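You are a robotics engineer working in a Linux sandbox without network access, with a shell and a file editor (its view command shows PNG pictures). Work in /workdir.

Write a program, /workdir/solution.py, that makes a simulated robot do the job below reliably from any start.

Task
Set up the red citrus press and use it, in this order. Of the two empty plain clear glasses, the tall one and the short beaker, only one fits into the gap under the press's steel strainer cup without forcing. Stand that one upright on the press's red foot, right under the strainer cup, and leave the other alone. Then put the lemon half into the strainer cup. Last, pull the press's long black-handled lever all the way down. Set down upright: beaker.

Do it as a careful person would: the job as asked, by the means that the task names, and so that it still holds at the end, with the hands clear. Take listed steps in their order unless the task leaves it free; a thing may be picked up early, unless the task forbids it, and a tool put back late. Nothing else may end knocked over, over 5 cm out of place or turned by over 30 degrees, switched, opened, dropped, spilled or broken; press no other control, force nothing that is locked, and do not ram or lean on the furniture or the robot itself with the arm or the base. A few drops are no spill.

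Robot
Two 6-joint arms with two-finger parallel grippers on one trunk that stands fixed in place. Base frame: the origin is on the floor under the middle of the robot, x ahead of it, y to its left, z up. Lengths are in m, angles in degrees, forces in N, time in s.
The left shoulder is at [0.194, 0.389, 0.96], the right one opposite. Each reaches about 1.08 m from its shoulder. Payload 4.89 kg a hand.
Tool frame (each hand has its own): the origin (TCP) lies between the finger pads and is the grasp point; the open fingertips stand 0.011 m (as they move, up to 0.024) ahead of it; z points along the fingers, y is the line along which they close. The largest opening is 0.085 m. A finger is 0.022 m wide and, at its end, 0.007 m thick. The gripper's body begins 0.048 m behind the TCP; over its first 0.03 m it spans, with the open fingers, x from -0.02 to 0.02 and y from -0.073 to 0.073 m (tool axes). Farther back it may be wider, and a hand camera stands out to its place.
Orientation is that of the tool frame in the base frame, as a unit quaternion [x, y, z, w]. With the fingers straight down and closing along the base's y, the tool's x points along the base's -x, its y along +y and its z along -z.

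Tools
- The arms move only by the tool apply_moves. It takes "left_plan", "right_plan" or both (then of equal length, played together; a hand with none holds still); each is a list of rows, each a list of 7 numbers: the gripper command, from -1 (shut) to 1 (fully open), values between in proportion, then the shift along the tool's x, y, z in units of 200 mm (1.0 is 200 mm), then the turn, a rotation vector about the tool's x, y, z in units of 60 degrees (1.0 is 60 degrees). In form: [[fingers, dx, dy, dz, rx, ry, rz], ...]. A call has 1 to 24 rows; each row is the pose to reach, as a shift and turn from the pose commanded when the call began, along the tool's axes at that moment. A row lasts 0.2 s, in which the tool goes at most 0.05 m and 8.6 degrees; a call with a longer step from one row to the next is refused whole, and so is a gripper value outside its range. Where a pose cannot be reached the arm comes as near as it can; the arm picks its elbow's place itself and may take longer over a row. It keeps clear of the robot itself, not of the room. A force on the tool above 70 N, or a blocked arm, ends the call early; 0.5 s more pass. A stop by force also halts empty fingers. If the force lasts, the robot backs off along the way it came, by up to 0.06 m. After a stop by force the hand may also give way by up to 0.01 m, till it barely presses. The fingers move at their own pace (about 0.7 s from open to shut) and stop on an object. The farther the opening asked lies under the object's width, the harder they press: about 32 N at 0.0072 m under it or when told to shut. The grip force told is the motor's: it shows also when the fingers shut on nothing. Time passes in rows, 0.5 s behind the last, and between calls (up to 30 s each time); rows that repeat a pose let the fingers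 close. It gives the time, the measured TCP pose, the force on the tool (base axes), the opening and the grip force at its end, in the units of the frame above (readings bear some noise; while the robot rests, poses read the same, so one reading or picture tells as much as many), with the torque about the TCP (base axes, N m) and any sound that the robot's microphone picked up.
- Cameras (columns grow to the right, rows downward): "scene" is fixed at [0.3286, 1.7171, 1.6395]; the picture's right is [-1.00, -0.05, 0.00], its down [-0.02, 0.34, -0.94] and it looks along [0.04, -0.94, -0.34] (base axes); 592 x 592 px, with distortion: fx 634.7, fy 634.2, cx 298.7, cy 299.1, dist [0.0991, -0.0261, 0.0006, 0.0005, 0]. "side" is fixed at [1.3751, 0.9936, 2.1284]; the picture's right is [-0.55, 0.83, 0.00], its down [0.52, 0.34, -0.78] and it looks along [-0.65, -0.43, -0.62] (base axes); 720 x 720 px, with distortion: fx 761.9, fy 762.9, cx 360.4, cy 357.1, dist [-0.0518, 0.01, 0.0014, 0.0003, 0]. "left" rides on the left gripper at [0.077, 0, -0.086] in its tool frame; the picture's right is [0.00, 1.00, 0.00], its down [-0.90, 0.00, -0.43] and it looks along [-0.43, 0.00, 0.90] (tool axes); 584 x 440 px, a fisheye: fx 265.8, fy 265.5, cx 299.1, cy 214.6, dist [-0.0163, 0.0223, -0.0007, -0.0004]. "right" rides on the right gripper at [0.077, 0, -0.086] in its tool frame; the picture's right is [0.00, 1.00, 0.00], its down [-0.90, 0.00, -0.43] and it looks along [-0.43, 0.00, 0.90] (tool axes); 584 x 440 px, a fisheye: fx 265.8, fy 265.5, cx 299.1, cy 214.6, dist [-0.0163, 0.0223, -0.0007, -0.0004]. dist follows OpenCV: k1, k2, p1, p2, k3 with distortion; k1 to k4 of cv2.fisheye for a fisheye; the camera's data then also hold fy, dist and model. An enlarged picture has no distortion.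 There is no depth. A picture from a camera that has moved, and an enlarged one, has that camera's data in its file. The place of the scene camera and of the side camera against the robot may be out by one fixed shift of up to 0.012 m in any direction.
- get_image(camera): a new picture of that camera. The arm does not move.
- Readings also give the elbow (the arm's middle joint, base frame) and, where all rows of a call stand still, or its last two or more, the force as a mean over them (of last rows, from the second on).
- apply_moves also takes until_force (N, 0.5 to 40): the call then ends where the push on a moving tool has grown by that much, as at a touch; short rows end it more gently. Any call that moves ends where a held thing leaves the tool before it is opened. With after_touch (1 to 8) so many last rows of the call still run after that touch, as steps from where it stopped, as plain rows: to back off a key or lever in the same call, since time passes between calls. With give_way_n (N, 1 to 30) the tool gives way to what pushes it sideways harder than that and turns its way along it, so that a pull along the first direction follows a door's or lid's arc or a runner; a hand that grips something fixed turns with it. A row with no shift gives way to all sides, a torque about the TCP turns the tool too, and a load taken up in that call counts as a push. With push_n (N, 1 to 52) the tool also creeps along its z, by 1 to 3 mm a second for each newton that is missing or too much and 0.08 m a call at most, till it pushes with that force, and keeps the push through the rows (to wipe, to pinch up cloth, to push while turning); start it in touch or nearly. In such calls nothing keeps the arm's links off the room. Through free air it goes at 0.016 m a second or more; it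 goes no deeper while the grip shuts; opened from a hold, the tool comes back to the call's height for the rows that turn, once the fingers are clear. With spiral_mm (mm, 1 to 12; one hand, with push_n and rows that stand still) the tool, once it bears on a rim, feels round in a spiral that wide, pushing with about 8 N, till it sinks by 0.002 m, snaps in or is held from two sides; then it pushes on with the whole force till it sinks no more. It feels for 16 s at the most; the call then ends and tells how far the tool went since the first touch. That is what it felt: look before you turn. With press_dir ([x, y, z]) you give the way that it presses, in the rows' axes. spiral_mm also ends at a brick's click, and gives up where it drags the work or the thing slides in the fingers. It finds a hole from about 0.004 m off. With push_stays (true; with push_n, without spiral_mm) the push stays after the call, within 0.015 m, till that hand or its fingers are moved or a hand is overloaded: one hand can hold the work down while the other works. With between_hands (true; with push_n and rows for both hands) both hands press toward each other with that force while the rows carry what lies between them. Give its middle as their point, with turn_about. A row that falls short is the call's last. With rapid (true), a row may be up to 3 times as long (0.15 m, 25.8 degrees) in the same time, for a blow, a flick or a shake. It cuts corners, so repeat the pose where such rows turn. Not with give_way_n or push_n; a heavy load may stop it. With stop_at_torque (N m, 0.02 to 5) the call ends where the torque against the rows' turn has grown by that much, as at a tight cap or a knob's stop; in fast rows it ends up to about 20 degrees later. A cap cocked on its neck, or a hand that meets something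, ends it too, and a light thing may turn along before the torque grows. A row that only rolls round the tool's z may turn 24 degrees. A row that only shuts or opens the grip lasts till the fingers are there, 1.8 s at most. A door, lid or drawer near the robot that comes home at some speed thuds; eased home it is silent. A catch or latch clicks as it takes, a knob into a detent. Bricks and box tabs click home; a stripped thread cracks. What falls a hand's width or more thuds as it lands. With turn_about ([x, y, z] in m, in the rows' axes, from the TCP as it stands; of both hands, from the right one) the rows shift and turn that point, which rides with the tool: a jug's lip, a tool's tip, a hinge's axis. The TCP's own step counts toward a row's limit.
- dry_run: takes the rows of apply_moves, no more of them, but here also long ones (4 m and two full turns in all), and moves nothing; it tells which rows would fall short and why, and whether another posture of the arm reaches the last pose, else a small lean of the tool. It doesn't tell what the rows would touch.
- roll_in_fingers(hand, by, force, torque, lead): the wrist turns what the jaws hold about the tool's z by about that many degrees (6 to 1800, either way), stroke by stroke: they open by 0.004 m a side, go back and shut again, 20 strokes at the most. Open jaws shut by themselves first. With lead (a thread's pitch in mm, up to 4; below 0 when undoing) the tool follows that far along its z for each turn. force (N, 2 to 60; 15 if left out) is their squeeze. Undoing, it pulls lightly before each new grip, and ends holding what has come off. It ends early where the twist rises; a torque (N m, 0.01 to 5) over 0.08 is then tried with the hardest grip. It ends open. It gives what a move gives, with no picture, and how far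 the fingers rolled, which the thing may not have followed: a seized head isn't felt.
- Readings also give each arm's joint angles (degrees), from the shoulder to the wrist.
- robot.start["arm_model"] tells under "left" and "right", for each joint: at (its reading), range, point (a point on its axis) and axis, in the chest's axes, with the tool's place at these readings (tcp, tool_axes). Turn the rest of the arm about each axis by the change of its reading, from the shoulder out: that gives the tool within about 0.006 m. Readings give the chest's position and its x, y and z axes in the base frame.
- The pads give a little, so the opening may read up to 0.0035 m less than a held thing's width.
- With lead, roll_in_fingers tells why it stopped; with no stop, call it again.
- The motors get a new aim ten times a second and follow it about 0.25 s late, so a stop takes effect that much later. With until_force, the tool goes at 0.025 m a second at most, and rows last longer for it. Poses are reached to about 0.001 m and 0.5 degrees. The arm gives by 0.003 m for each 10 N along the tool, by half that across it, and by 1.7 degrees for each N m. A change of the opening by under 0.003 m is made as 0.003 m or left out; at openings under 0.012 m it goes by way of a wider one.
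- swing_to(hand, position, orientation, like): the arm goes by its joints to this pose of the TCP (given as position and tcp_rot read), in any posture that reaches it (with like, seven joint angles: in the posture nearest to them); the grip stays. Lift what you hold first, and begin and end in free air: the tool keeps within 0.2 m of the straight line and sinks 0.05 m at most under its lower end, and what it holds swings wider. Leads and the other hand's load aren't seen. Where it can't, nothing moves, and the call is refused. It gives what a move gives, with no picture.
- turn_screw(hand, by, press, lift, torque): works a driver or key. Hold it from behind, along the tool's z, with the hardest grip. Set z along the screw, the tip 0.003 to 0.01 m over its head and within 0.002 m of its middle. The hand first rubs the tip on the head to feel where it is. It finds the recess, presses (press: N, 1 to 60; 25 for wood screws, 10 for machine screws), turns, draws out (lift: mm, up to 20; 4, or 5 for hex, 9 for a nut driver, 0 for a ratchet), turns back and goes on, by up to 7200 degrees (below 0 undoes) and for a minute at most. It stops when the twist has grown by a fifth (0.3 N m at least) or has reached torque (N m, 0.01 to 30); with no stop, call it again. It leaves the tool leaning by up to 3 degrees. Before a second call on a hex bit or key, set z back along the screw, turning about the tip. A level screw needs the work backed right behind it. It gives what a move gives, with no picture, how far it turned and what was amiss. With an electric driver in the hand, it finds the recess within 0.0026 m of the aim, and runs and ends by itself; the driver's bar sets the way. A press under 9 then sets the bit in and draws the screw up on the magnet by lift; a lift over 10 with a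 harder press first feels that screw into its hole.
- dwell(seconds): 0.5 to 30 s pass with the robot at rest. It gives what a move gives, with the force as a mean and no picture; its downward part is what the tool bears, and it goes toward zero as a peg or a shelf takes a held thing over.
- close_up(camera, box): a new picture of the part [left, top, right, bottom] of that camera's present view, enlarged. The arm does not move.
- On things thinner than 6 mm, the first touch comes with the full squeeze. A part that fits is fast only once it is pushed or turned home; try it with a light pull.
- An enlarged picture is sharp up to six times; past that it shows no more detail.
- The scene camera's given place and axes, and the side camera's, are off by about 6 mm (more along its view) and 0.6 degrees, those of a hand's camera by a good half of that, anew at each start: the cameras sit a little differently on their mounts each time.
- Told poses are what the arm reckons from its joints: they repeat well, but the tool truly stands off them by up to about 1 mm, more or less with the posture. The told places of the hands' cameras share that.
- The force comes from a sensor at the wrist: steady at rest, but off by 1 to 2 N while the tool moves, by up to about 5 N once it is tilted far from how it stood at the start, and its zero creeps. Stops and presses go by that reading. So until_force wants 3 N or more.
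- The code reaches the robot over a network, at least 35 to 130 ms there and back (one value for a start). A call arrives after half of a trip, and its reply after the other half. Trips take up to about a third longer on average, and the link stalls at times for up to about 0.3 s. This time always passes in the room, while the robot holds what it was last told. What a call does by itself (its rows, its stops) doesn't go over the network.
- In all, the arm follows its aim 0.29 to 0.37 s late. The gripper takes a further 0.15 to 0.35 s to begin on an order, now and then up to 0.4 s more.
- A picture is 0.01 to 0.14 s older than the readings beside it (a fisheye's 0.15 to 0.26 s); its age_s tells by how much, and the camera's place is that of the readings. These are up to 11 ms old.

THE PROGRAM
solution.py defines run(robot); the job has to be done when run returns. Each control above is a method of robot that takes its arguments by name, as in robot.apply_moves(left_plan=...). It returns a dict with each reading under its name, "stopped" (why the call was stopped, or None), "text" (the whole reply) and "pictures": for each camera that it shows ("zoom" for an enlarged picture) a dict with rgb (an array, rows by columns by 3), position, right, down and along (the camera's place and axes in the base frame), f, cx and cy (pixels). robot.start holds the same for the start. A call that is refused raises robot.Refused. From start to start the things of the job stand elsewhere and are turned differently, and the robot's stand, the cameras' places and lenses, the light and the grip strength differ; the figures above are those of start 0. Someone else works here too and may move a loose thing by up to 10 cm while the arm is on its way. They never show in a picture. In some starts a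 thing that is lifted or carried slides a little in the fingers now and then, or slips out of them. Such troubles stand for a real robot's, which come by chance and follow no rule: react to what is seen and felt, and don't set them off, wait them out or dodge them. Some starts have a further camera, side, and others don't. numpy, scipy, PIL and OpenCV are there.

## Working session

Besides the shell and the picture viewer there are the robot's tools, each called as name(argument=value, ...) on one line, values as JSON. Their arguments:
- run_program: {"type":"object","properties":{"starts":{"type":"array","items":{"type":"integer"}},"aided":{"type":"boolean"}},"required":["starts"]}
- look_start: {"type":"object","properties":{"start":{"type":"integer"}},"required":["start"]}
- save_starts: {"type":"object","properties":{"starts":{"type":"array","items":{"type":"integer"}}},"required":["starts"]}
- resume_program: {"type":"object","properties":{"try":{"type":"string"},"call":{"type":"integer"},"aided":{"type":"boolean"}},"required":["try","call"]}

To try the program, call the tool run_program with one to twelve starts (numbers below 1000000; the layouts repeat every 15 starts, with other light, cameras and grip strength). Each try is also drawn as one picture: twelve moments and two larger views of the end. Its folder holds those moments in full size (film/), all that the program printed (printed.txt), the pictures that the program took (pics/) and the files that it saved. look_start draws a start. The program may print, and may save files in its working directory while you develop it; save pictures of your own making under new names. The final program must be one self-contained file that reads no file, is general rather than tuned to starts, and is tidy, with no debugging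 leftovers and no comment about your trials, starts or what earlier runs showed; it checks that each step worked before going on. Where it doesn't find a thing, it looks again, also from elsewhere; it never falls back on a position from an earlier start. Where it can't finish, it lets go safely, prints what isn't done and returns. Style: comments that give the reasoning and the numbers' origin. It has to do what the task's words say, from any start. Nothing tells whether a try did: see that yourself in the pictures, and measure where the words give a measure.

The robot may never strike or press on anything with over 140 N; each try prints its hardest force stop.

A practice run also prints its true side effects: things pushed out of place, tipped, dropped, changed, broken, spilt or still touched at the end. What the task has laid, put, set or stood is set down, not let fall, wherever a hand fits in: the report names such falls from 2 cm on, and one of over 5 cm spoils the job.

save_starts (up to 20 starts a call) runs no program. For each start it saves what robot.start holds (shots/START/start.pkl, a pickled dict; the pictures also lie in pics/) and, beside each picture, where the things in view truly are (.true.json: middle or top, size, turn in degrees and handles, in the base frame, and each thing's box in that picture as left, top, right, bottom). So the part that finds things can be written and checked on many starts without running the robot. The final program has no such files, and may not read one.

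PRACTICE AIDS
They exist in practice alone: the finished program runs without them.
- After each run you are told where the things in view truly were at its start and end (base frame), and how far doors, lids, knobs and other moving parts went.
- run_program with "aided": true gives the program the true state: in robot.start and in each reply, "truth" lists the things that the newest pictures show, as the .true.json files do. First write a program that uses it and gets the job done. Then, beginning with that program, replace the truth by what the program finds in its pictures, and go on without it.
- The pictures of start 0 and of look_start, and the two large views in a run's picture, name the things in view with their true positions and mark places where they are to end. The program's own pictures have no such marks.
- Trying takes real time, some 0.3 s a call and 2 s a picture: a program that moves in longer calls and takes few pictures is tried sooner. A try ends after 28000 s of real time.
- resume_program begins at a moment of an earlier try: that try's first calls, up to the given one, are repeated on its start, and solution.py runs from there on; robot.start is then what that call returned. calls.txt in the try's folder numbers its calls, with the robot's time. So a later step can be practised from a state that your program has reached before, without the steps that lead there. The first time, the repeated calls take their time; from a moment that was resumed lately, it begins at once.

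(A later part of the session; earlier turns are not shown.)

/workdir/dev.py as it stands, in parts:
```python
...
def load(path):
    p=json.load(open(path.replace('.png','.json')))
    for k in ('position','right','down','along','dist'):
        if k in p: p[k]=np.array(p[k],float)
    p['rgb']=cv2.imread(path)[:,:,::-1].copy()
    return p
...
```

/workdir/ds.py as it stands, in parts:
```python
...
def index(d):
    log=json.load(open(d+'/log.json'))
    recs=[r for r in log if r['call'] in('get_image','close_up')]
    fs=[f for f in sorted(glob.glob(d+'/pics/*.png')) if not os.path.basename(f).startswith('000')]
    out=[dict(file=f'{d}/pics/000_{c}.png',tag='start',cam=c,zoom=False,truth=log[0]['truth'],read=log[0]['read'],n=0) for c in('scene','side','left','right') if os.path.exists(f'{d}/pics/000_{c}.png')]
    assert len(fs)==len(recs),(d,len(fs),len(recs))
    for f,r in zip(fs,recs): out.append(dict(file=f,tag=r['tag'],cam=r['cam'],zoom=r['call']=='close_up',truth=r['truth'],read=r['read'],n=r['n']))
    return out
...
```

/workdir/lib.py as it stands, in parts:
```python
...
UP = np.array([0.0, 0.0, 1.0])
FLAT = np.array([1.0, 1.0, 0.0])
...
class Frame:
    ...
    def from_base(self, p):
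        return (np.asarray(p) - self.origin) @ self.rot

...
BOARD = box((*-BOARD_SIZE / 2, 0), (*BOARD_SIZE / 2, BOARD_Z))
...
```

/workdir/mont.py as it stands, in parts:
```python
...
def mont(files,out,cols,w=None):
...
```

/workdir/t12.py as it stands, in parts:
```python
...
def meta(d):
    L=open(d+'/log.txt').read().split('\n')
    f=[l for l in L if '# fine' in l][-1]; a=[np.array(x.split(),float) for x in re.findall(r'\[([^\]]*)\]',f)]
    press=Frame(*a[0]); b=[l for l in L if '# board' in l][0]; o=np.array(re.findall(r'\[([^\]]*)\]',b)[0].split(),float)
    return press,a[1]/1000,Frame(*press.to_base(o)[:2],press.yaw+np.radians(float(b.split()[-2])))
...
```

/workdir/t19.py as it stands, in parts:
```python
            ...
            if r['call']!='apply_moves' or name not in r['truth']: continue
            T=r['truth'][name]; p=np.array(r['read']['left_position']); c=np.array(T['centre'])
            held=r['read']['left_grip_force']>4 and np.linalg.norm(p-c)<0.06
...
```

```bash
cd /workdir && python3 rep.py 036 && for s in 36000 37512 39013 31503 33005 34506; do echo "== $s"; awk '/INJ edge/{f=1} f' runs/036_start$s/log.txt | grep -v "look/travel\|work_lever\|board\|pull_lever" | grep "#\|grip\|touch_down\|carry/follow" | sed -e 's/bring.move.move.//' -e "s/('juice'[^)]*)//" -e 's/stopped in row.*line//' | cut -c1-170 | head -40; done
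```

```text
27009(9) l.99 S[l3.6,b1.9,tFalse] INJ 48 131 BAN l.97 S[l3.4,b2.0,t3.3] b.70 b.62 | l.98 S[b0.3,l3.6,t1.6] l.85 LOST LEMON HALF l?.26 l?.30 l?.38 | l.98 S[b0.3,l4.0,t3.3] l?.34 | l.95 S[b0.3,l3.3,t3.3] l.86 LOST LEMON HALF l?.27 l?.29 l?.38 | l.99 S[b0.3,l3.7,t3.3] l.00 l.94 | b.63 right(0,0,1)True off 2/2 S22 F40 min-0.0
30002(2) l.98 S[l2.4,b2.0,tFalse] b.67 b.61 | l.97 S[b0.3,l2.8,t4.2] l.96 INJ EDGE 0.002 LOST LEMON HALF l?.25 l?.26 l?.34 | l.99 S[b0.3,l5.6,t2.6] l.97 LOST LEMON HALF | l.99 S[b0.3,l3.4,t4.2] l.84 l.93 | b.61 left(-15,0,1)True off 1/3 S35 F43 min-0.0
31503(3) l.98 S[l0.5,b0.7,tFalse] b.66 b.59 | l.98 S[b0.8,l0.7,t3.1] l.89 INJ EDGE 0.006 LOST LEMON HALF l?.28 l?.31 l?.35 | l.00 S[b0.8,l6.8,t3.1] l.84 | l.92 S[b0.8,l1.6,t3.8] l.91 l.90 | b.60 left(-15,0,1)True off 1/4 S40 F42 min-0.0
33005(5) l.98 S[l2.4,b2.3,tFalse] b?.20 | l.98 S[l1.7,b2.1,t5.6] b.52 b.56 | l.97 S[b0.7,l2.1,t6.8] l.98 INJ EDGE 0.01 LOST LEMON HALF l?.26 l?.24 l?.40 | l.99 S[b0.7,l5.9,t4.7] l.98 | l.00 S[b0.7,l1.9,t4.7] l.99 l.92 | b.58 right(0,-20,1)True off 3/1 S30 F37 min-0.0
34506(6) l.96 S[l3.3,b1.3,t3.2] b.53 b.61 | l.97 S[b0.6,l3.1,t3.2] l.89 INJ EDGE 0.014 LOST LEMON HALF l?.27 l?.33 l?.37 | l.99 S[b0.6,l4.8,t3.2] l.90 | l.00 S[b0.6,l3.5,t3.3] l.99 l.93 | b.60 right(15,-20,1)True off 1/0 S22 F38 min0.0
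36000(0) l.99 S[l2.7,b2.7,t3.4] b.68 LOST BEAKER | b.71 b.58 | l.98 S[b1.5,l3.0,t3.4] l.97 INJ EDGE 0.018 LOST LEMON HALF l?.28 l?.30 l?.38 | l.99 S[b1.5,l4.9,t3.4] l.79 | l.73 l.96 | b.55 left(-15,60,1)True off 2/11 S39 F41 min-0.0
37512(12) l.98 S[l1.8,b0.6,t1.7] b.64 b.54 | l.98 S[b0.9,l1.7,t1.7] l.95 INJ EDGE 0.022 LOST LEMON HALF l?.27 l?.25 l?.32 | l.99 S[b0.9,l2.6,t1.7] l.71 | l.67 l.94 | b.55 right(0,-20,1)True off 2/9 S40 F36 min-0.0
39013(13) l.98 S[l2.1,b1.1,t2.8] b.62 b.60 | l.98 S[b0.8,l2.2,t2.4] l.96 INJ EDGE 0.026 LOST LEMON HALF l?.29 l?.29 l?.38 | l.00 S[b0.8,l2.1,t2.4] l.80 | l.82 l.84 | b.63 right(0,-20,1)True off 1/5 S37 F34 min-0.0
== 36000
   # INJ edge 0.018
102 127.3 carry/carry/follow/grip/follow l [0.3232, 0.7824, 0.9532] F [0.4, -0.4, 1.2] o 0.0707 0.0    ('lemon', 0.326, 0.78, 0.929, 26) 100.0
   # LOST lemon half
104 130.3 carry/carry/escape/escape/grip/follow l [0.3232, 0.7824, 0.9532] F [0.4, -0.2, 1.0] o 0.0809 0.2    ('lemon', 0.326, 0.78, 0.929, 26) 100.0
   # spot lemon half None 0.281
   # spot lemon half None 0.301
   # spot lemon half None 0.375
   # move True
   # spot lemon half [0.3227 0.7837 0.9116] 0.995
   # survey ('beak', [0.487, 0.5, 0.912], 1.5) ('lemo', [0.323, 0.784, 0.912], 4.9) ('tall', [0.383, 0.946, 0.9], 3.4)
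   # plan lemon half (-40, -40, 2) [0.3955 0.6217 0.9   ]
   # spot lemon half [0.3351 0.772  0.9   ] 0.791
   # move True
   # plan lemon half (-50, -50, 4) [0.4874 0.5015 1.075 ]
   # spot lemon half [0.3335 0.7693 0.9   ] 0.729
153 175.4 take/grip/follow l [0.332, 0.7689, 0.9238] F [0.6, -1.1, 0.9] o 0.0489 14.1    ('lemon', 0.325, 0.778, 0.929, 26) 100.0
154 177.0 carry/carry/follow l [0.3321, 0.7686, 0.9517] F [0.1, -0.5, -0.6] o 0.0489 14.1    ('lemon', 0.325, 0.778, 0.956, 26) 100.0
155 179.1 carry/carry/grip/follow l [0.3321, 0.7686, 0.9514] F [0.0, -0.3, -0.7] o 0.0484 21.7    ('lemon', 0.325, 0.778, 0.956, 26) 100.0
156 181.5 carry/carry/follow l [0.3806, 0.6071, 0.952] F [0.0, -0.4, 0.1] o 0.0473 18.1    ('lemon', 0.372, 0.617, 0.956, 26) 100.0
157 183.8 carry/carry/follow l [0.4011, 0.5862, 1.1313] F [0.6, -0.6, -0.2] o 0.0473 18.2    ('lemon', 0.393, 0.596, 1.135, 26) 100.0
158 185.6 carry/carry/follow l [0.4866, 0.5016, 1.1321] F [-0.3, -0.1, 0.5] o 0.0473 18.4    ('lemon', 0.478, 0.512, 1.136, 26) 100.0
159 189.3 carry/carry/set_down/touch_down/follow l [0.4864, 0.5022, 1.0996] F [-0.2, 0.2, 0.6] o 0.0473 18.1 stopped in row 16 (left hand): the force on the tool changed 
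160 190.7 carry/carry/set_down/grip/follow l [0.4864, 0.5021, 1.0997] F [0.1, -0.3, 0.4] o 0.0619 0.1    ('lemon', 0.476, 0.514, 1.099, 13) 100.0
   # spot lemon half [0.4786 0.5134 1.075 ] 0.963
   # move True
   # spot beaker [0.4866 0.4997 0.912 ] 0.551
   # lever left (-15, 60, 1) True
== 37512
   # INJ edge 0.022
99 107.8 carry/carry/follow/grip/follow l [0.7377, 0.2715, 0.9553] F [0.6, 0.7, 0.2] o 0.0707 0.1    ('lemon', 0.738, 0.268, 0.928, 24) 100.0
   # LOST lemon half
101 110.7 carry/carry/escape/escape/grip/follow l [0.7377, 0.2715, 0.9552] F [0.6, 0.8, 0.2] o 0.0809 0.1    ('lemon', 0.738, 0.268, 0.928, 24) 100.0
   # spot lemon half None 0.273
   # spot lemon half None 0.247
   # spot lemon half None 0.324
   # move True
   # spot lemon half [0.7398 0.2698 0.9057] 0.993
   # survey ('beak', [0.701, -0.041, 0.912], 0.9) ('lemo', [0.74, 0.27, 0.906], 2.6) ('tall', [0.897, 0.349, 0.9], 1.7)
   # plan lemon half (-90, -90, 2) [0.7202 0.1092 0.9   ]
   # spot lemon half [0.7379 0.2558 0.9   ] 0.712
   # move True
   # plan lemon half (-100, -100, 4) [ 0.6999 -0.0407  1.075 ]
   # spot lemon half [0.7363 0.2581 0.9   ] 0.665
150 155.9 take/grip/follow l [0.7353, 0.2585, 0.9253] F [0.6, 0.0, 0.5] o 0.0504 20.4    ('lemon', 0.738, 0.268, 0.928, 24) 100.0
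151 157.5 carry/carry/follow l [0.7354, 0.2584, 0.9532] F [0.6, 0.2, -0.7] o 0.0504 20.9    ('lemon', 0.738, 0.268, 0.956, 24) 100.0
152 159.6 carry/carry/follow l [0.6999, 0.1091, 0.9523] F [1.4, 1.2, -0.3] o 0.0504 20.2    ('lemon', 0.703, 0.118, 0.956, 24) 100.0
153 161.9 carry/carry/follow l [0.7009, 0.0788, 1.1321] F [0.7, 0.6, -0.6] o 0.0504 20.5    ('lemon', 0.704, 0.088, 1.135, 24) 100.0
154 163.6 carry/carry/follow l [0.7007, -0.0409, 1.1313] F [1.3, 0.7, -0.6] o 0.0504 20.7    ('lemon', 0.704, -0.032, 1.134, 24) 100.0
155 167.2 carry/carry/set_down/touch_down/follow l [0.7006, -0.0403, 1.1002] F [0.6, 0.5, 0.4] o 0.0504 20.5 stopped in row 15 (left hand): the force on the tool changed 
156 168.6 carry/carry/set_down/grip/follow l [0.7012, -0.0408, 1.1001] F [0.7, 0.7, 0.2] o 0.0619 0.0    ('lemon', 0.703, -0.029, 1.098, 10) 100.0
   # spot lemon half [ 0.705  -0.0314  1.075 ] 0.942
   # move True
   # spot beaker [ 0.7021 -0.041   0.912 ] 0.55
   # lever right (0, -20, 1) True
== 39013
   # INJ edge 0.026
90 103.4 carry/carry/follow/grip/follow l [0.7287, 0.2016, 0.954] F [0.0, -0.4, -0.5] o 0.0704 0.1    ('lemon', 0.728, 0.201, 0.918, 0) 100.0
   # LOST lemon half
92 106.4 carry/carry/escape/escape/grip/follow l [0.7287, 0.2016, 0.954] F [0.2, -0.4, -0.2] o 0.0804 0.1    ('lemon', 0.728, 0.201, 0.918, 0) 100.0
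   # spot lemon half None 0.293
   # spot lemon half None 0.294
   # spot lemon half None 0.382
   # move True
   # spot lemon half [0.73   0.2003 0.9   ] 0.998
   # survey ('beak', [0.702, -0.04, 0.912], 0.8) ('lemo', [0.73, 0.2, 0.9], 2.1) ('tall', [1.009, 0.292, 0.9], 2.4)
   # plan lemon half (-90, -90, 4) [ 0.7005 -0.0396  1.075 ]
   # spot lemon half [0.729  0.1953 0.9   ] 0.802
   # move True
   # plan lemon half (-90, -90, 4) [ 0.7005 -0.0396  1.075 ]
   # spot lemon half [0.729  0.1963 0.9   ] 0.825
141 153.2 take/grip/follow l [0.7293, 0.1962, 0.9249] F [-0.6, -1.0, -0.9] o 0.0524 24.0    ('lemon', 0.73, 0.201, 0.918, 0) 100.0
142 154.7 carry/carry/follow l [0.7294, 0.1963, 0.9518] F [-0.2, -0.8, -2.0] o 0.0524 24.2    ('lemon', 0.73, 0.201, 0.945, 0) 100.0
143 156.2 carry/carry/follow l [0.7009, 0.1101, 0.9524] F [-0.3, -1.1, -1.9] o 0.052 23.8    ('lemon', 0.701, 0.116, 0.945, 3) 100.0
144 158.6 carry/carry/follow l [0.7002, 0.0805, 1.1306] F [-0.1, -0.9, -2.0] o 0.052 23.4    ('lemon', 0.701, 0.086, 1.123, 3) 100.0
145 160.3 carry/carry/follow l [0.7, -0.0394, 1.1317] F [-0.5, -0.7, -1.8] o 0.052 23.7    ('lemon', 0.7, -0.034, 1.124, 3) 100.0
146 164.1 carry/carry/set_down/touch_down/follow l [0.7008, -0.0401, 1.1003] F [-0.4, -0.5, -0.3] o 0.052 23.2 stopped in row 16 (left hand): the force on the tool change
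147 165.3 carry/carry/set_down/grip/follow l [0.7008, -0.0401, 1.1003] F [-0.2, -1.3, -1.1] o 0.062 0.1    ('lemon', 0.701, -0.035, 1.093, 0) 100.0
   # spot lemon half [ 0.703  -0.0377  1.075 ] 0.842
   # move True
   # spot beaker [ 0.7014 -0.0393  0.912 ] 0.626
   # lever right (0, -20, 1) True
== 31503
   # INJ edge 0.006
90 103.2 carry/carry/follow/grip/follow l [0.7859, 0.3306, 0.9549] F [-0.1, 0.4, -0.2] o 0.0703 0.0    ('lemon', 0.786, 0.321, 0.93, 30) 100.0
   # LOST lemon half
92 106.1 carry/carry/escape/escape/grip/follow l [0.7859, 0.3307, 0.9549] F [-0.1, 0.3, 0.0] o 0.0804 0.0    ('lemon', 0.786, 0.321, 0.93, 30) 100.0
   # spot lemon half None 0.278
   # spot lemon half None 0.309
   # spot lemon half None 0.355
   # move True
   # spot lemon half [0.7871 0.3277 0.9139] 0.998
   # survey ('beak', [0.651, 0.011, 0.912], 0.8) ('lemo', [0.787, 0.328, 0.914], 6.8) ('tall', [1.046, 0.4, 0.9], 3.1)
   # plan lemon half (90, 110, 2) [0.6704 0.1615 0.9   ]
   # spot lemon half [0.7851 0.3287 0.9148] 0.837
134 149.4 take/grip/follow l [0.7849, 0.3285, 0.9436] F [-0.3, 1.0, 0.4] o 0.05 20.7    ('lemon', 0.785, 0.321, 0.93, 31) 100.0
135 151.0 carry/carry/follow l [0.7845, 0.3284, 0.9713] F [0.2, 0.3, 0.1] o 0.05 19.9    ('lemon', 0.785, 0.321, 0.958, 31) 100.0
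136 153.6 carry/carry/follow l [0.6697, 0.1611, 0.9704] F [-0.1, 1.0, -0.6] o 0.05 20.1    ('lemon', 0.673, 0.154, 0.957, 31) 100.0
137 156.9 carry/carry/set_down/touch_down/follow l [0.6697, 0.1614, 0.9436] F [0.1, 0.7, 0.7] o 0.05 20.0 stopped in row 14 (left hand): the force on the tool changed by 
138 158.3 carry/carry/set_down/grip/follow l [0.6697, 0.1614, 0.9436] F [0.0, 0.6, 0.4] o 0.0619 0.0    ('lemon', 0.671, 0.159, 0.918, 0) 100.0
   # move True
   # spot lemon half [0.6704 0.1575 0.9   ] 0.917
   # survey ('beak', [0.651, 0.011, 0.912], 0.8) ('lemo', [0.67, 0.157, 0.9], 1.6) ('tall', [1.046, 0.402, 0.9], 3.8)
   # plan lemon half (-140, -140, 4) [0.6507 0.0115 1.075 ]
   # spot lemon half [0.6698 0.1583 0.9   ] 0.906
170 196.2 take/grip/follow l [0.6696, 0.1581, 0.9249] F [0.3, 0.1, -0.2] o 0.0512 24.2    ('lemon', 0.671, 0.158, 0.918, 0) 100.0
171 197.8 carry/carry/follow l [0.6696, 0.1583, 0.953] F [-0.1, 0.0, -1.0] o 0.0512 25.2    ('lemon', 0.671, 0.158, 0.946, 0) 100.0
172 198.8 carry/carry/follow l [0.6503, 0.1613, 0.9522] F [0.2, -0.8, -0.6] o 0.0512 24.8    ('lemon', 0.652, 0.161, 0.945, 0) 100.0
173 201.2 carry/carry/follow l [0.6503, 0.132, 1.1319] F [0.0, 0.0, -0.9] o 0.0512 24.3    ('lemon', 0.652, 0.132, 1.125, 0) 100.0
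174 203.0 carry/carry/follow l [0.6517, 0.0118, 1.1322] F [0.3, 0.1, -0.9] o 0.0512 24.5    ('lemon', 0.653, 0.012, 1.125, 0) 100.0
175 206.8 carry/carry/set_down/touch_down/follow l [0.6518, 0.0119, 1.1] F [-0.3, -0.1, 0.6] o 0.0512 24.9 stopped in row 16 (left hand): the force on the tool changed by
176 208.2 carry/carry/set_down/grip/follow l [0.6518, 0.012, 1.1] F [-0.4, 0.1, 0.1] o 0.0624 0.1    ('lemon', 0.653, 0.012, 1.093, 0) 100.0
   # spot lemon half [0.6539 0.0115 1.075 ] 0.903
   # move True
   # spot beaker [0.6504 0.0124 0.912 ] 0.601
   # lever left (-15, 0, 1) True
== 33005
   # INJ edge 0.01
134 148.5 carry/carry/follow/grip/follow l [0.7622, 0.2766, 0.9547] F [0.5, 0.6, 0.4] o 0.0699 0.0    ('lemon', 0.764, 0.271, 0.93, 32) 100.0
   # LOST lemon half
136 151.5 carry/carry/escape/escape/grip/follow l [0.7622, 0.2766, 0.9547] F [0.5, 0.7, 0.5] o 0.08 0.1    ('lemon', 0.764, 0.271, 0.93, 32) 100.0
   # spot lemon half None 0.263
   # spot lemon half None 0.237
   # spot lemon half None 0.395
   # move True
   # spot lemon half [0.7622 0.2766 0.9159] 0.991
   # survey ('beak', [0.698, -0.039, 0.912], 0.7) ('lemo', [0.762, 0.277, 0.916], 5.9) ('tall', [1.046, 0.349, 0.9], 4.7)
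   # plan lemon half (90, 110, 2) [0.7199 0.1098 0.9   ]
   # spot lemon half [0.7632 0.2786 0.9143] 0.983
187 201.0 take/grip/follow l [0.762, 0.2786, 0.9402] F [-2.0, -0.8, 5.2] o 0.0519 29.6    ('lemon', 0.762, 0.271, 0.93, 31) 100.0
188 202.7 carry/carry/follow l [0.7623, 0.2788, 0.9666] F [0.0, 1.7, -0.2] o 0.0519 29.4    ('lemon', 0.763, 0.271, 0.957, 30) 100.0
189 205.1 carry/carry/follow l [0.7193, 0.1101, 0.9676] F [-0.4, 1.4, 0.3] o 0.0519 29.1    ('lemon', 0.723, 0.103, 0.958, 31) 100.0
190 208.5 carry/carry/set_down/touch_down/follow l [0.72, 0.11, 0.9403] F [-0.4, 0.9, 1.6] o 0.0519 29.4 stopped in row 14 (left hand): the force on the tool changed by a
191 209.9 carry/carry/set_down/grip/follow l [0.72, 0.11, 0.9404] F [-0.4, 0.8, 0.8] o 0.0615 0.0    ('lemon', 0.72, 0.11, 0.918, 0) 100.0
   # move True
   # spot lemon half [0.7214 0.1087 0.9   ] 0.997
   # survey ('beak', [0.698, -0.039, 0.912], 0.7) ('lemo', [0.721, 0.109, 0.9], 1.9) ('tall', [1.046, 0.349, 0.9], 4.7)
   # plan lemon half (-120, -120, 4) [ 0.6995 -0.0402  1.075 ]
   # spot lemon half [0.7187 0.1079 0.9   ] 0.994
240 250.6 take/grip/follow l [0.7184, 0.1079, 0.9249] F [0.1, 0.7, 0.6] o 0.0525 29.3    ('lemon', 0.719, 0.11, 0.918, 0) 100.0
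241 252.2 carry/carry/follow l [0.7183, 0.1079, 0.9519] F [0.2, -0.1, -0.4] o 0.0525 29.3    ('lemon', 0.719, 0.11, 0.945, 0) 100.0
242 253.2 carry/carry/follow l [0.6994, 0.1099, 0.9522] F [0.0, -0.2, 0.1] o 0.0525 29.7    ('lemon', 0.7, 0.112, 0.945, 0) 100.0
243 255.7 carry/carry/follow l [0.6986, 0.0798, 1.1312] F [-0.3, 0.9, -0.2] o 0.0525 29.1    ('lemon', 0.7, 0.082, 1.124, 0) 100.0
244 257.5 carry/carry/follow l [0.6987, -0.0401, 1.1312] F [-0.2, 0.6, -0.1] o 0.0508 25.3    ('lemon', 0.7, -0.038, 1.12, 1) 100.0
245 260.9 carry/carry/set_down/touch_down/follow l [0.6991, -0.0407, 1.1043] F [0.2, -0.1, 1.6] o 0.0508 25.2 stopped in row 14 (left hand): the force on the tool changed
246 262.3 carry/carry/set_down/grip/follow l [0.6991, -0.0407, 1.1043] F [0.3, -0.2, 1.1] o 0.0615 0.0    ('lemon', 0.7, -0.039, 1.093, 0) 100.0
   # spot lemon half [ 0.7008 -0.0408  1.075 ] 0.919
   # move True
   # spot beaker [ 0.6979 -0.0387  0.912 ] 0.585
   # lever right (0, -20, 1) True
== 34506
   # INJ edge 0.014
90 102.0 carry/carry/follow/grip/follow l [0.7342, 0.1756, 0.9531] F [0.4, 0.6, -0.7] o 0.0699 0.1    ('lemon', 0.736, 0.171, 0.93, 29) 100.0
   # LOST lemon half
92 105.0 carry/carry/escape/escape/grip/follow l [0.7342, 0.1756, 0.9531] F [0.7, 0.7, -0.8] o 0.08 0.1    ('lemon', 0.736, 0.171, 0.93, 29) 100.0
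   # spot lemon half None 0.274
   # spot lemon half None 0.326
   # spot lemon half None 0.372
   # move True
   # spot lemon half [0.7385 0.1751 0.9125] 0.994
   # survey ('beak', [0.65, -0.04, 0.912], 0.6) ('lemo', [0.739, 0.175, 0.913], 4.8) ('tall', [0.959, 0.246, 0.9], 3.2)
   # plan lemon half (90, 110, 2) [0.6702 0.1094 0.9   ]
   # spot lemon half [0.7355 0.1761 0.9135] 0.899
134 145.1 take/grip/follow l [0.7356, 0.1762, 0.9409] F [-0.4, -0.3, 0.6] o 0.0513 21.5    ('lemon', 0.736, 0.171, 0.93, 30) 100.0
135 146.7 carry/carry/follow l [0.736, 0.1762, 0.9692] F [-0.2, -0.7, -0.6] o 0.0513 21.3    ('lemon', 0.736, 0.171, 0.958, 30) 100.0
136 148.2 carry/carry/follow l [0.67, 0.1095, 0.9685] F [0.4, -0.2, -0.1] o 0.0513 21.5    ('lemon', 0.672, 0.104, 0.958, 30) 100.0
137 151.6 carry/carry/set_down/touch_down/follow l [0.6702, 0.1097, 0.9407] F [-0.4, -0.5, 1.0] o 0.0513 21.7 stopped in row 14 (left hand): the force on the tool changed
138 153.0 carry/carry/set_down/grip/follow l [0.6701, 0.1097, 0.9407] F [-0.2, -0.5, 0.6] o 0.0623 0.1    ('lemon', 0.671, 0.11, 0.918, 0) 100.0
   # move True
   # spot lemon half [0.6706 0.1065 0.9   ] 0.996
   # survey ('beak', [0.65, -0.04, 0.912], 0.6) ('lemo', [0.671, 0.107, 0.9], 3.5) ('tall', [0.957, 0.248, 0.9], 3.3)
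   # plan lemon half (-140, -140, 4) [ 0.6495 -0.0405  1.075 ]
   # spot lemon half [0.67   0.1073 0.9   ] 0.994
170 189.7 take/grip/follow l [0.6705, 0.1068, 0.9253] F [0.1, 0.5, 2.5] o 0.0519 20.9    ('lemon', 0.672, 0.108, 0.918, 0) 100.0
171 191.2 carry/carry/follow l [0.6701, 0.1067, 0.9529] F [0.4, 0.4, -0.9] o 0.0519 21.5    ('lemon', 0.671, 0.108, 0.945, 0) 100.0
172 192.2 carry/carry/follow l [0.6501, 0.1093, 0.952] F [0.6, 0.7, -1.0] o 0.0519 20.9    ('lemon', 0.652, 0.111, 0.944, 0) 100.0
173 194.6 carry/carry/follow l [0.6495, 0.0781, 1.1313] F [0.4, 0.2, -1.2] o 0.0519 20.9    ('lemon', 0.651, 0.08, 1.124, 0) 100.0
174 196.3 carry/carry/follow l [0.6489, -0.0423, 1.1308] F [0.4, 1.0, -0.9] o 0.0519 21.0    ('lemon', 0.65, -0.041, 1.123, 0) 100.0
175 200.0 carry/carry/set_down/touch_down/follow l [0.6487, -0.0422, 1.1005] F [1.0, 0.7, 0.4] o 0.0519 21.5 stopped in row 15 (left hand): the force on the tool changed 
176 201.4 carry/carry/set_down/grip/follow l [0.6487, -0.0422, 1.1004] F [0.4, 0.7, -0.2] o 0.0621 0.1    ('lemon', 0.65, -0.04, 1.093, 0) 100.0
   # spot lemon half [ 0.6511 -0.042   1.075 ] 0.932
   # move True
   # spot beaker [ 0.6507 -0.0411  0.912 ] 0.601
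   # lever right (15, -20, 1) True
```

```bash
cd /workdir && grep "work_lever" runs/036_start36000/log.txt | sed -e 's/pull_lever.work_lever.work_lever.follow//' -e "s/('juice'[^)]*)//" | cut -c1-150; grep "work_lever" runs/036_start37512/log.txt | sed -e 's/pull_lever.work_lever.work_lever.follow//' -e "s/('juice'[^)]*)//" | cut -c1-150 | head -12; cat spy.py; ls runs/036_start36000/pics | tail -30 | head -20; cat mont.py
```

```text
174 212.6 pull_lever/work_lever/work_lever/grip/follow l [0.5841, 0.4026, 1.4163] F [1.5, -1.7, 0.2] o 0.0268 38.1    ('lemon', 0.476, 0.514, 1.099, 1
175 218.2  l [0.3986, 0.5891, 1.3241] F [-1.5, -6.7, 0.3] o 0.0268 38.9    ('lemon', 0.476, 0.514, 1.099, 12) 41.5
176 221.4  l [0.3525, 0.6352, 1.1944] F [-0.6, -5.0, 1.5] o 0.0268 38.5    ('lemon', 0.476, 0.514, 1.099, 12) 12.1
177 224.6  l [0.3489, 0.639, 1.1569] F [-0.3, -3.0, 10.2] o 0.0268 38.9  ['heard: thud']  ('lemon', 0.478, 0.511, 1.098, 12) 4.5
178 226.4  l [0.3486, 0.6392, 1.1474] F [-1.3, 1.7, 35.5] o 0.0273 39.0    ('lemon', 0.479, 0.51, 1.097, 14) 2.7
179 227.6  l [0.3485, 0.6393, 1.1433] F [-0.6, 0.9, 38.9] o 0.0273 39.0    ('lemon', 0.48, 0.51, 1.096, 14) 1.9
180 228.6  l [0.3484, 0.6394, 1.1409] F [-0.4, 2.2, 40.8] o 0.0273 38.9    ('lemon', 0.48, 0.509, 1.096, 14) 1.4
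181 229.6  l [0.3485, 0.6394, 1.1341] F [-3.8, -0.8, 19.9] o 0.0268 38.8    ('lemon', 0.48, 0.509, 1.092, 3) -0.0
182 230.5  l [0.3485, 0.6393, 1.134] F [-1.6, 2.1, 31.5] o 0.0273 39.1    ('lemon', 0.48, 0.509, 1.092, 3) -0.0
184 236.9  l [0.3497, 0.6381, 1.1646] F [0.2, -1.6, 0.3] o 0.0268 38.9    ('lemon', 0.48, 0.509, 1.093, 2) 6.1
185 242.5  l [0.4643, 0.5233, 1.3932] F [1.5, -1.3, -1.0] o 0.0268 38.6    ('lemon', 0.48, 0.509, 1.093, 2) 64.8
186 245.5  l [0.5568, 0.4313, 1.4204] F [0.7, -1.9, -0.3] o 0.0268 38.9    ('lemon', 0.48, 0.509, 1.093, 2) 91.8
187 248.7  l [0.583, 0.4046, 1.4166] F [1.2, -1.5, 0.3] o 0.0268 38.6    ('lemon', 0.48, 0.509, 1.093, 2) 99.3
171 195.2 pull_lever/work_lever/work_lever/grip/follow r [0.6995, -0.1797, 1.4158] F [-2.0, -0.2, -1.5] o 0.0265 39.7    ('lemon', 0.703, -0.029, 1.09
172 200.7  r [0.6997, 0.0835, 1.3235] F [-3.7, -3.7, -0.4] o 0.0265 39.9    ('lemon', 0.703, -0.029, 1.098, 10) 41.4
173 203.8  r [0.6996, 0.1485, 1.1946] F [-3.3, -1.6, 0.0] o 0.0265 39.8    ('lemon', 0.703, -0.029, 1.098, 10) 12.0
174 207.0  r [0.7, 0.1538, 1.1575] F [-0.2, -2.2, 4.5] o 0.0265 39.9  ['heard: thud']  ('lemon', 0.703, -0.029, 1.097, 10) 4.5
175 208.7  r [0.7, 0.1541, 1.1522] F [4.0, 1.1, 25.0] o 0.0268 39.3    ('lemon', 0.703, -0.029, 1.097, 11) 3.4
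176 209.8  r [0.7001, 0.154, 1.1511] F [4.3, 2.4, 30.9] o 0.0268 39.8    ('lemon', 0.703, -0.029, 1.097, 11) 3.2
177 210.7  r [0.7, 0.1542, 1.1491] F [4.0, 3.3, 33.0] o 0.0268 40.1    ('lemon', 0.703, -0.029, 1.097, 11) 2.8
178 211.7  r [0.6999, 0.1542, 1.1479] F [5.9, 4.1, 34.0] o 0.0268 39.5    ('lemon', 0.703, -0.03, 1.097, 11) 2.6
179 212.6  r [0.6999, 0.1544, 1.146] F [5.9, 2.6, 35.7] o 0.0268 40.5    ('lemon', 0.703, -0.03, 1.096, 11) 2.2
180 213.5  r [0.7, 0.1542, 1.1442] F [5.5, 3.2, 35.2] o 0.0268 39.9    ('lemon', 0.703, -0.03, 1.096, 11) 1.8
181 214.4  r [0.6996, 0.1543, 1.1352] F [3.2, 1.5, 24.2] o 0.0268 39.8    ('lemon', 0.702, -0.031, 1.092, 1) -0.0
182 215.3  r [0.6996, 0.1543, 1.1352] F [4.2, 2.8, 29.6] o 0.0268 39.7    ('lemon', 0.702, -0.031, 1.092, 1) -0.0
import json, sys, numpy as np
class Spy:
    """Development wrapper: logs every call with the truth to log.json / log.txt."""
    def __init__(s,robot):
        s.r=robot; s.start=robot.start; s.Refused=robot.Refused; s.n=0; s.log=[]; s.th={t['name']:t for t in robot.start.get('truth',[])}; s.tag=''
        s.out=open('log.txt','w',buffering=1); s.read={}
    def say(s,*a): print(*a,file=s.out)
    def __getattr__(s,name):
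        def f(**kw):
            try: r=getattr(s.r,name)(**kw)
            except s.Refused as e: s.say('REFUSED',name,e); raise
            s.n+=1
            for t in r.get('truth',[]): s.th[t['name']]=t
            s.read={**s.read,**{k:v for k,v in r.items() if k.startswith(('left_','right_','clock'))}}
            fr=sys._getframe(1); names=[]
            while fr and fr.f_code.co_name!='run': names.append(fr.f_code.co_name); fr=fr.f_back
            tag='/'.join(n for n in names[::-1] if not n.startswith('<'))
            s.log.append(dict(n=s.n,call=name,tag=s.tag or tag,cam=kw.get('camera'),truth={k:dict(v) for k,v in s.th.items()},read=s.read,stopped=r['stopped']))
            json.dump(s.log,open('log.json','w'))
            if name=='apply_moves':
                h='left' if 'left_plan' in kw else 'right'
                heard=[l for l in r['text'].split('\n') if 'heard' in l]
                s.say(s.n,r['clock'],tag,h[0],r[h+'_position'],'F',r[h+'_force'],'o',r[h+'_opening'],r[h+'_grip_force'],(r['stopped'] or '')[:130],heard or '',
                      *[(n[:5],*s.th[n]['centre'],s.th[n].get('tilt')) for n in('juice beaker','lemon half') if n in s.th],s.th.get('press lever',{}).get('now',''))
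            return r
        return f
154_left.json
154_left.png
155_zoom.json
155_zoom.png
156_zoom.json
156_zoom.png
157_zoom.json
157_zoom.png
158_zoom.json
158_zoom.png
159_zoom.json
159_zoom.png
160_zoom.json
160_zoom.png
166_left.json
166_left.png
167_zoom.json
167_zoom.png
174_left.json
174_left.png
import sys, cv2, numpy as np
def mont(files,out,cols,w=None):
    ims=[cv2.imread(f) if isinstance(f,str) else f for f in files]
    ims=[i if i is not None else np.zeros((10,10,3),np.uint8) for i in ims]
    if w: ims=[cv2.resize(i,(w,int(i.shape[0]*w/i.shape[1])),interpolation=cv2.INTER_AREA) for i in ims]
    H=max(i.shape[0] for i in ims);W=max(i.shape[1] for i in ims)
    rows=(len(ims)+cols-1)//cols
    M=np.zeros((H*rows,W*cols,3),np.uint8)
    for k,i in enumerate(ims):
        M[k//cols*H:k//cols*H+i.shape[0],k%cols*W:k%cols*W+i.shape[1]]=i
    cv2.imwrite(out,M)
if __name__=='__main__':
    mont(sys.argv[4:],sys.argv[1],int(sys.argv[2]),int(sys.argv[3]) or None)
```

```bash
cd /workdir && cat ds.py | head -40; cat t12.py; python3 - <<'E'
import json,glob
for s in (36000,39013):
    J=json.load(open(f'/workdir/runs/036_start{s}/log.json'))
    z=[r for r in J if r['call'] in('close_up','get_image')]
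    P=sorted(glob.glob(f'/workdir/runs/036_start{s}/pics/*.png'))
    print(len(z),len(P),[(r['n'],r['tag'][-30:]) for r in z if 'move/spot' in r['tag']], P[:6],P[-8:])
E
```

```text
import json, glob, os, numpy as np, dev
def index(d):
    log=json.load(open(d+'/log.json'))
    recs=[r for r in log if r['call'] in('get_image','close_up')]
    fs=[f for f in sorted(glob.glob(d+'/pics/*.png')) if not os.path.basename(f).startswith('000')]
    out=[dict(file=f'{d}/pics/000_{c}.png',tag='start',cam=c,zoom=False,truth=log[0]['truth'],read=log[0]['read'],n=0) for c in('scene','side','left','right') if os.path.exists(f'{d}/pics/000_{c}.png')]
    assert len(fs)==len(recs),(d,len(fs),len(recs))
    for f,r in zip(fs,recs): out.append(dict(file=f,tag=r['tag'],cam=r['cam'],zoom=r['call']=='close_up',truth=r['truth'],read=r['read'],n=r['n']))
    return out
class Lazy(dict):
    def __missing__(s,k): s[k]=index(dirs(k)[-1] if k>14 else [d for d in dirs(k) if '/007_' in d or '/008_' in d][-1]); return s[k]
def dirs(s): return sorted(d for d in glob.glob(f'/workdir/runs/*_start{s}') if os.path.exists(d+'/log.json'))
IDX=Lazy(); OLD=[0,1,2,4,5,6,7,8,9,10,11,12,13,14]
def get(s,tag,cam='left',zoom=None):
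    return [e for e in IDX[s] if e['tag']==tag and e['cam']==cam and (zoom is None or e['zoom']==zoom)]
def pic(e): return dev.load(e['file'])
def press(s):
    t=IDX[s][0]['truth']["press's strainer"]; return np.array([t['top'][0],t['top'][1],np.radians(t['yaw'])])
"""Lemon score variants on recorded zooms."""
import sys,glob,re,pickle,numpy as np,cv2,lib,ds,dev,os
from lib import *
from multiprocessing import Pool
def meta(d):
    L=open(d+'/log.txt').read().split('\n')
    f=[l for l in L if '# fine' in l][-1]; a=[np.array(x.split(),float) for x in re.findall(r'\[([^\]]*)\]',f)]
    press=Frame(*a[0]); b=[l for l in L if '# board' in l][0]; o=np.array(re.findall(r'\[([^\]]*)\]',b)[0].split(),float)
    return press,a[1]/1000,Frame(*press.to_base(o)[:2],press.yaw+np.radians(float(b.split()[-2])))
def score(view,places,ks,outk,scale,mode):
    r,g,b=np.moveaxis(cv2.GaussianBlur(view.rgb,(0,0),1.0),-1,0)
    yellow=(np.minimum(r,g)-b)/(r+15)
    if mode==1: yellow=(2*np.minimum(r,g)-r-b)/(r+15)
    if mode==2: yellow=np.sqrt(np.maximum((2*np.minimum(r,g)-r-b)/(r+15),0)+0.02)
    skin=np.array([RADIUS[LEMON]*np.cos(rise)*level(h)+0.033*np.sin(rise)*UP for rise in np.radians(range(0,90,10)) for h in range(0,360,10)])
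    outline=skin[cv2.convexHull(view.project(places.mean((0,1))+skin).astype(np.float32),returnPoints=False)[:,0]]
    middle,total=outline.mean(0),0
    for point in outline:
        v=[view.sample(yellow,places+middle+k*(point-middle)) for k in (*ks,outk)]
        total=total+np.nan_to_num(np.tanh((np.minimum.reduce(v[:-1])-v[-1])/scale))
    return total/len(outline)
V=[((.7,.93),1.08,.25,0),((.93,),1.08,.25,0),((.85,.93),1.08,.15,0),((.93,),1.08,.15,1),((.85,.93),1.08,.15,1),((.85,.93),1.08,.15,2),((.92,),1.08,.15,2)]
def work(a):
    d,e=a; press,mount,board=meta(d); p=ds.pic(e); v=View('left',p,mount)
    H,W=p['rgb'].shape[:2]; c=dev.hit(p,[[W/2,H/2]],2,0.93)[0]; half=min(0.13,max(W/2/v.scale(c)-0.02,0.02))
    c[2]=0.9; places=grid(c,half,0.002 if half>0.06 else 0.001)
    flat=places*[1,1,0]+0.905*UP
    places[...,2]=np.where(BOARD(board.from_base(flat))<0.012,BOARD_Z,0.9)
    t=np.array(e['truth']['lemon half']['centre']); dist=np.linalg.norm((places-t)[...,:2],axis=-1)
    if t[2]>1: dist+=1
    px=v.project(t); inside=dist.min()<0.002 and (np.abs(px-[W/2,H/2])<np.array([W,H])/2-0.03*v.scale(c)).all()
    ok=possible(v,press,LEMON,places); out=[]
    for var in V:
        s=score(v,places,*var)*ok
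        near=s*(dist<0.03)
        out.append((near.max() if inside else np.nan,dist[peak(near)] if inside else np.nan,(s*(dist>0.03)).max()))
    return d,e['file'],half,out
if __name__=='__main__':
    jobs=[]
    for d in sorted(glob.glob('runs/01[45]_*')):
        I=[e for e in ds.index(d) if e['zoom'] and e['cam']=='left' and ('survey' in e['tag'] or 'see_again' in e['tag'] or 'move/spot' in e['tag'])]
        jobs+=[(d,e) for e in I[:45]]
    print(len(jobs),os.cpu_count())
    res=Pool(os.cpu_count()).map(work,jobs); pickle.dump(res,open('v/t12.pkl','wb'))
    for k,var in enumerate(V):
        print(var)
        for nm,sel in (('tight',lambda h:h<0.075),('wide',lambda h:h>=0.075)):
            a=np.array([r[3][k] for r in res if sel(r[2])]); t=a[np.isfinite(a[:,0])]
            print('  ',nm,len(t),'true',np.percentile(t[:,0],[0,5,20,50]).round(2),'err mm',(np.percentile(t[:,1],[50,90,100])*1000).round(1),'false',np.percentile(a[:,2],[50,95,100]).round(2))
81 85 [(41, 've/move/spot/spot/zoom_on/zoom'), (54, 've/move/spot/spot/zoom_on/zoom'), (97, 've/move/spot/spot/zoom_on/zoom'), (144, 've/move/spot/spot/zoom_on/zoom'), (151, 've/move/spot/spot/zoom_on/zoom')] ['/workdir/runs/036_start36000/pics/000_left.png', '/workdir/runs/036_start36000/pics/000_right.png', '/workdir/runs/036_start36000/pics/000_scene.png', '/workdir/runs/036_start36000/pics/000_side.png', '/workdir/runs/036_start36000/pics/001_zoom.png', '/workdir/runs/036_start36000/pics/002_zoom.png'] ['/workdir/runs/036_start36000/pics/166_left.png', '/workdir/runs/036_start36000/pics/167_zoom.png', '/workdir/runs/036_start36000/pics/174_left.png', '/workdir/runs/036_start36000/pics/175_zoom.png', '/workdir/runs/036_start36000/pics/191_left.png', '/workdir/runs/036_start36000/pics/192_zoom.png', '/workdir/runs/036_start36000/pics/196_left.png',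 '/workdir/runs/036_start36000/pics/197_zoom.png']
80 84 [(42, 've/move/spot/spot/zoom_on/zoom'), (85, 've/move/spot/spot/zoom_on/zoom'), (132, 've/move/spot/spot/zoom_on/zoom'), (139, 've/move/spot/spot/zoom_on/zoom')] ['/workdir/runs/036_start39013/pics/000_left.png', '/workdir/runs/036_start39013/pics/000_right.png', '/workdir/runs/036_start39013/pics/000_scene.png', '/workdir/runs/036_start39013/pics/000_side.png', '/workdir/runs/036_start39013/pics/001_zoom.png', '/workdir/runs/036_start39013/pics/002_zoom.png'] ['/workdir/runs/036_start39013/pics/152_left.png', '/workdir/runs/036_start39013/pics/153_zoom.png', '/workdir/runs/036_start39013/pics/160_left.png', '/workdir/runs/036_start39013/pics/161_zoom.png', '/workdir/runs/036_start39013/pics/176_left.png', '/workdir/runs/036_start39013/pics/177_zoom.png', '/workdir/runs/036_start39013/pics/181_left.png', '/workdir/runs/036_start39013/pics/182_zoom.png']
```

```bash
cd /workdir && cat > t24.py <<'E'
"""Lemon close looks on record: collect."""
import glob,re,pickle,ds,numpy as np,lib,os
from lib import *
from t12 import meta
def collect():
    out=[]
    for d in sorted(glob.glob('runs/0[23]*_start*')):
        if not os.path.exists(d+'/log.json') or int(d[5:8])<21: continue
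        try: I=ds.index(d); press,mount,board=meta(d)
        except Exception as e: continue
        for e in I:
            if e['zoom'] and 'move/spot' in e['tag'] and 'lemon half' in e['truth']:
                t=np.array(e['truth']['lemon half']['centre']); tcp=np.array(e['read']['left_position'])
                if np.linalg.norm((t-tcp)[:2])<0.035 and t[2]<1.0 and tcp[2]<1.03:
                    out.append(dict(d=d,e={'file':e['file']},t=t,tilt=e['truth']['lemon half'].get('tilt',0),press=press,mount=mount,board=board,tcp=tcp))
    return out
if __name__=='__main__':
    R=collect(); pickle.dump(R,open('v/t24.pkl','wb')); print(len(R))
    for k,r in enumerate(R):
        r['dist']=float(BOARD(r['board'].from_base(r['t']*FLAT+.905*UP)))
    sel=[r for r in R if -0.035<r['dist']<0.06]
    print([(r['d'][5:],round(r['dist']*1e3),r['tilt']) for r in sel])
    from mont import mont
    mont([r['e']['file'] for r in sel if r['d'][5:8] in('036',)][:16],'v/edge.png',4,330)
E
python3 t24.py
```

```text
107
[('021_start1', -17, 0), ('021_start10', -17, 0), ('021_start11', -17, 0), ('021_start2', -17, 0), ('021_start3', -17, 0), ('021_start4', -17, 0), ('021_start5', -17, 0), ('021_start6', -17, 0), ('021_start7', -17, 0), ('021_start8', -17, 0), ('021_start9', -17, 0), ('022_start20', -17, 0), ('022_start37', -17, 0), ('024_start15', -17, 0), ('024_start17', -17, 0), ('024_start18', -17, 0), ('024_start19', -17, 0), ('024_start21', -17, 0), ('024_start23', -17, 0), ('024_start24', -17, 0), ('024_start25', -17, 0), ('024_start26', -17, 0), ('024_start27', -17, 0), ('024_start28', -17, 0), ('024_start52', -17, 0), ('025_start24', -17, 0), ('026_start1507', -17, 0), ('026_start3004', -17, 0), ('026_start3012', -17, 0), ('026_start4502', -17, 0), ('026_start6005', -17, 0), ('026_start7503',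 -17, 0), ('026_start9006', -17, 0), ('028_start1501', -17, 0), ('028_start1507', -17, 0), ('031_start200', -17, 0), ('031_start201', -17, 0), ('031_start202', -17, 0), ('031_start203', -17, 0), ('031_start204', -17, 0), ('031_start205', -17, 0), ('031_start206', -17, 0), ('031_start207', -17, 0), ('031_start208', -17, 0), ('031_start209', -17, 0), ('031_start210', -17, 0), ('031_start211', -17, 0), ('032_start13505', -17, 0), ('032_start13508', -17, 0), ('032_start15012', -17, 0), ('033_start16503', -17, 0), ('033_start18005', -17, 0), ('033_start19511', -17, 0), ('033_start21012', -17, 0), ('034_start22508', -17, 0), ('034_start22514', -17, 0), ('034_start24002', -17, 0), ('034_start25507', -17, 0), ('035_start27000', -17, 0), ('035_start27001', -17, 0), ('035_start27002', -17, 0), ('035_start27003', -17, 0), ('035_start27005', -17, 0), ('035_start27006', -17, 0), ('035_start27007', -17, 0), ('035_start27009', -17, 0), ('035_start27009', 14, 34), ('035_start27009', 14, 34), ('035_start27009', 14, 34), ('036_start27009', -17, 0), ('036_start27009', -17, 0), ('036_start30002', -17, 0), ('036_start30002', 16, 33), ('036_start30002', 36, 0), ('036_start31503', -17, 0), ('036_start31503', 20, 30), ('036_start33005', -17, 0), ('036_start33005', 20, 32), ('036_start34506', -17, 0), ('036_start34506', 19, 29), ('036_start36000', -17, 0), ('036_start36000', 27, 26), ('036_start36000', 27, 26), ('036_start37512', -17, 0), ('036_start37512', 29, 24), ('036_start37512', 29, 24), ('036_start39013', -17, 0), ('036_start39013', 31, 0), ('036_start39013', 31, 0)]
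```

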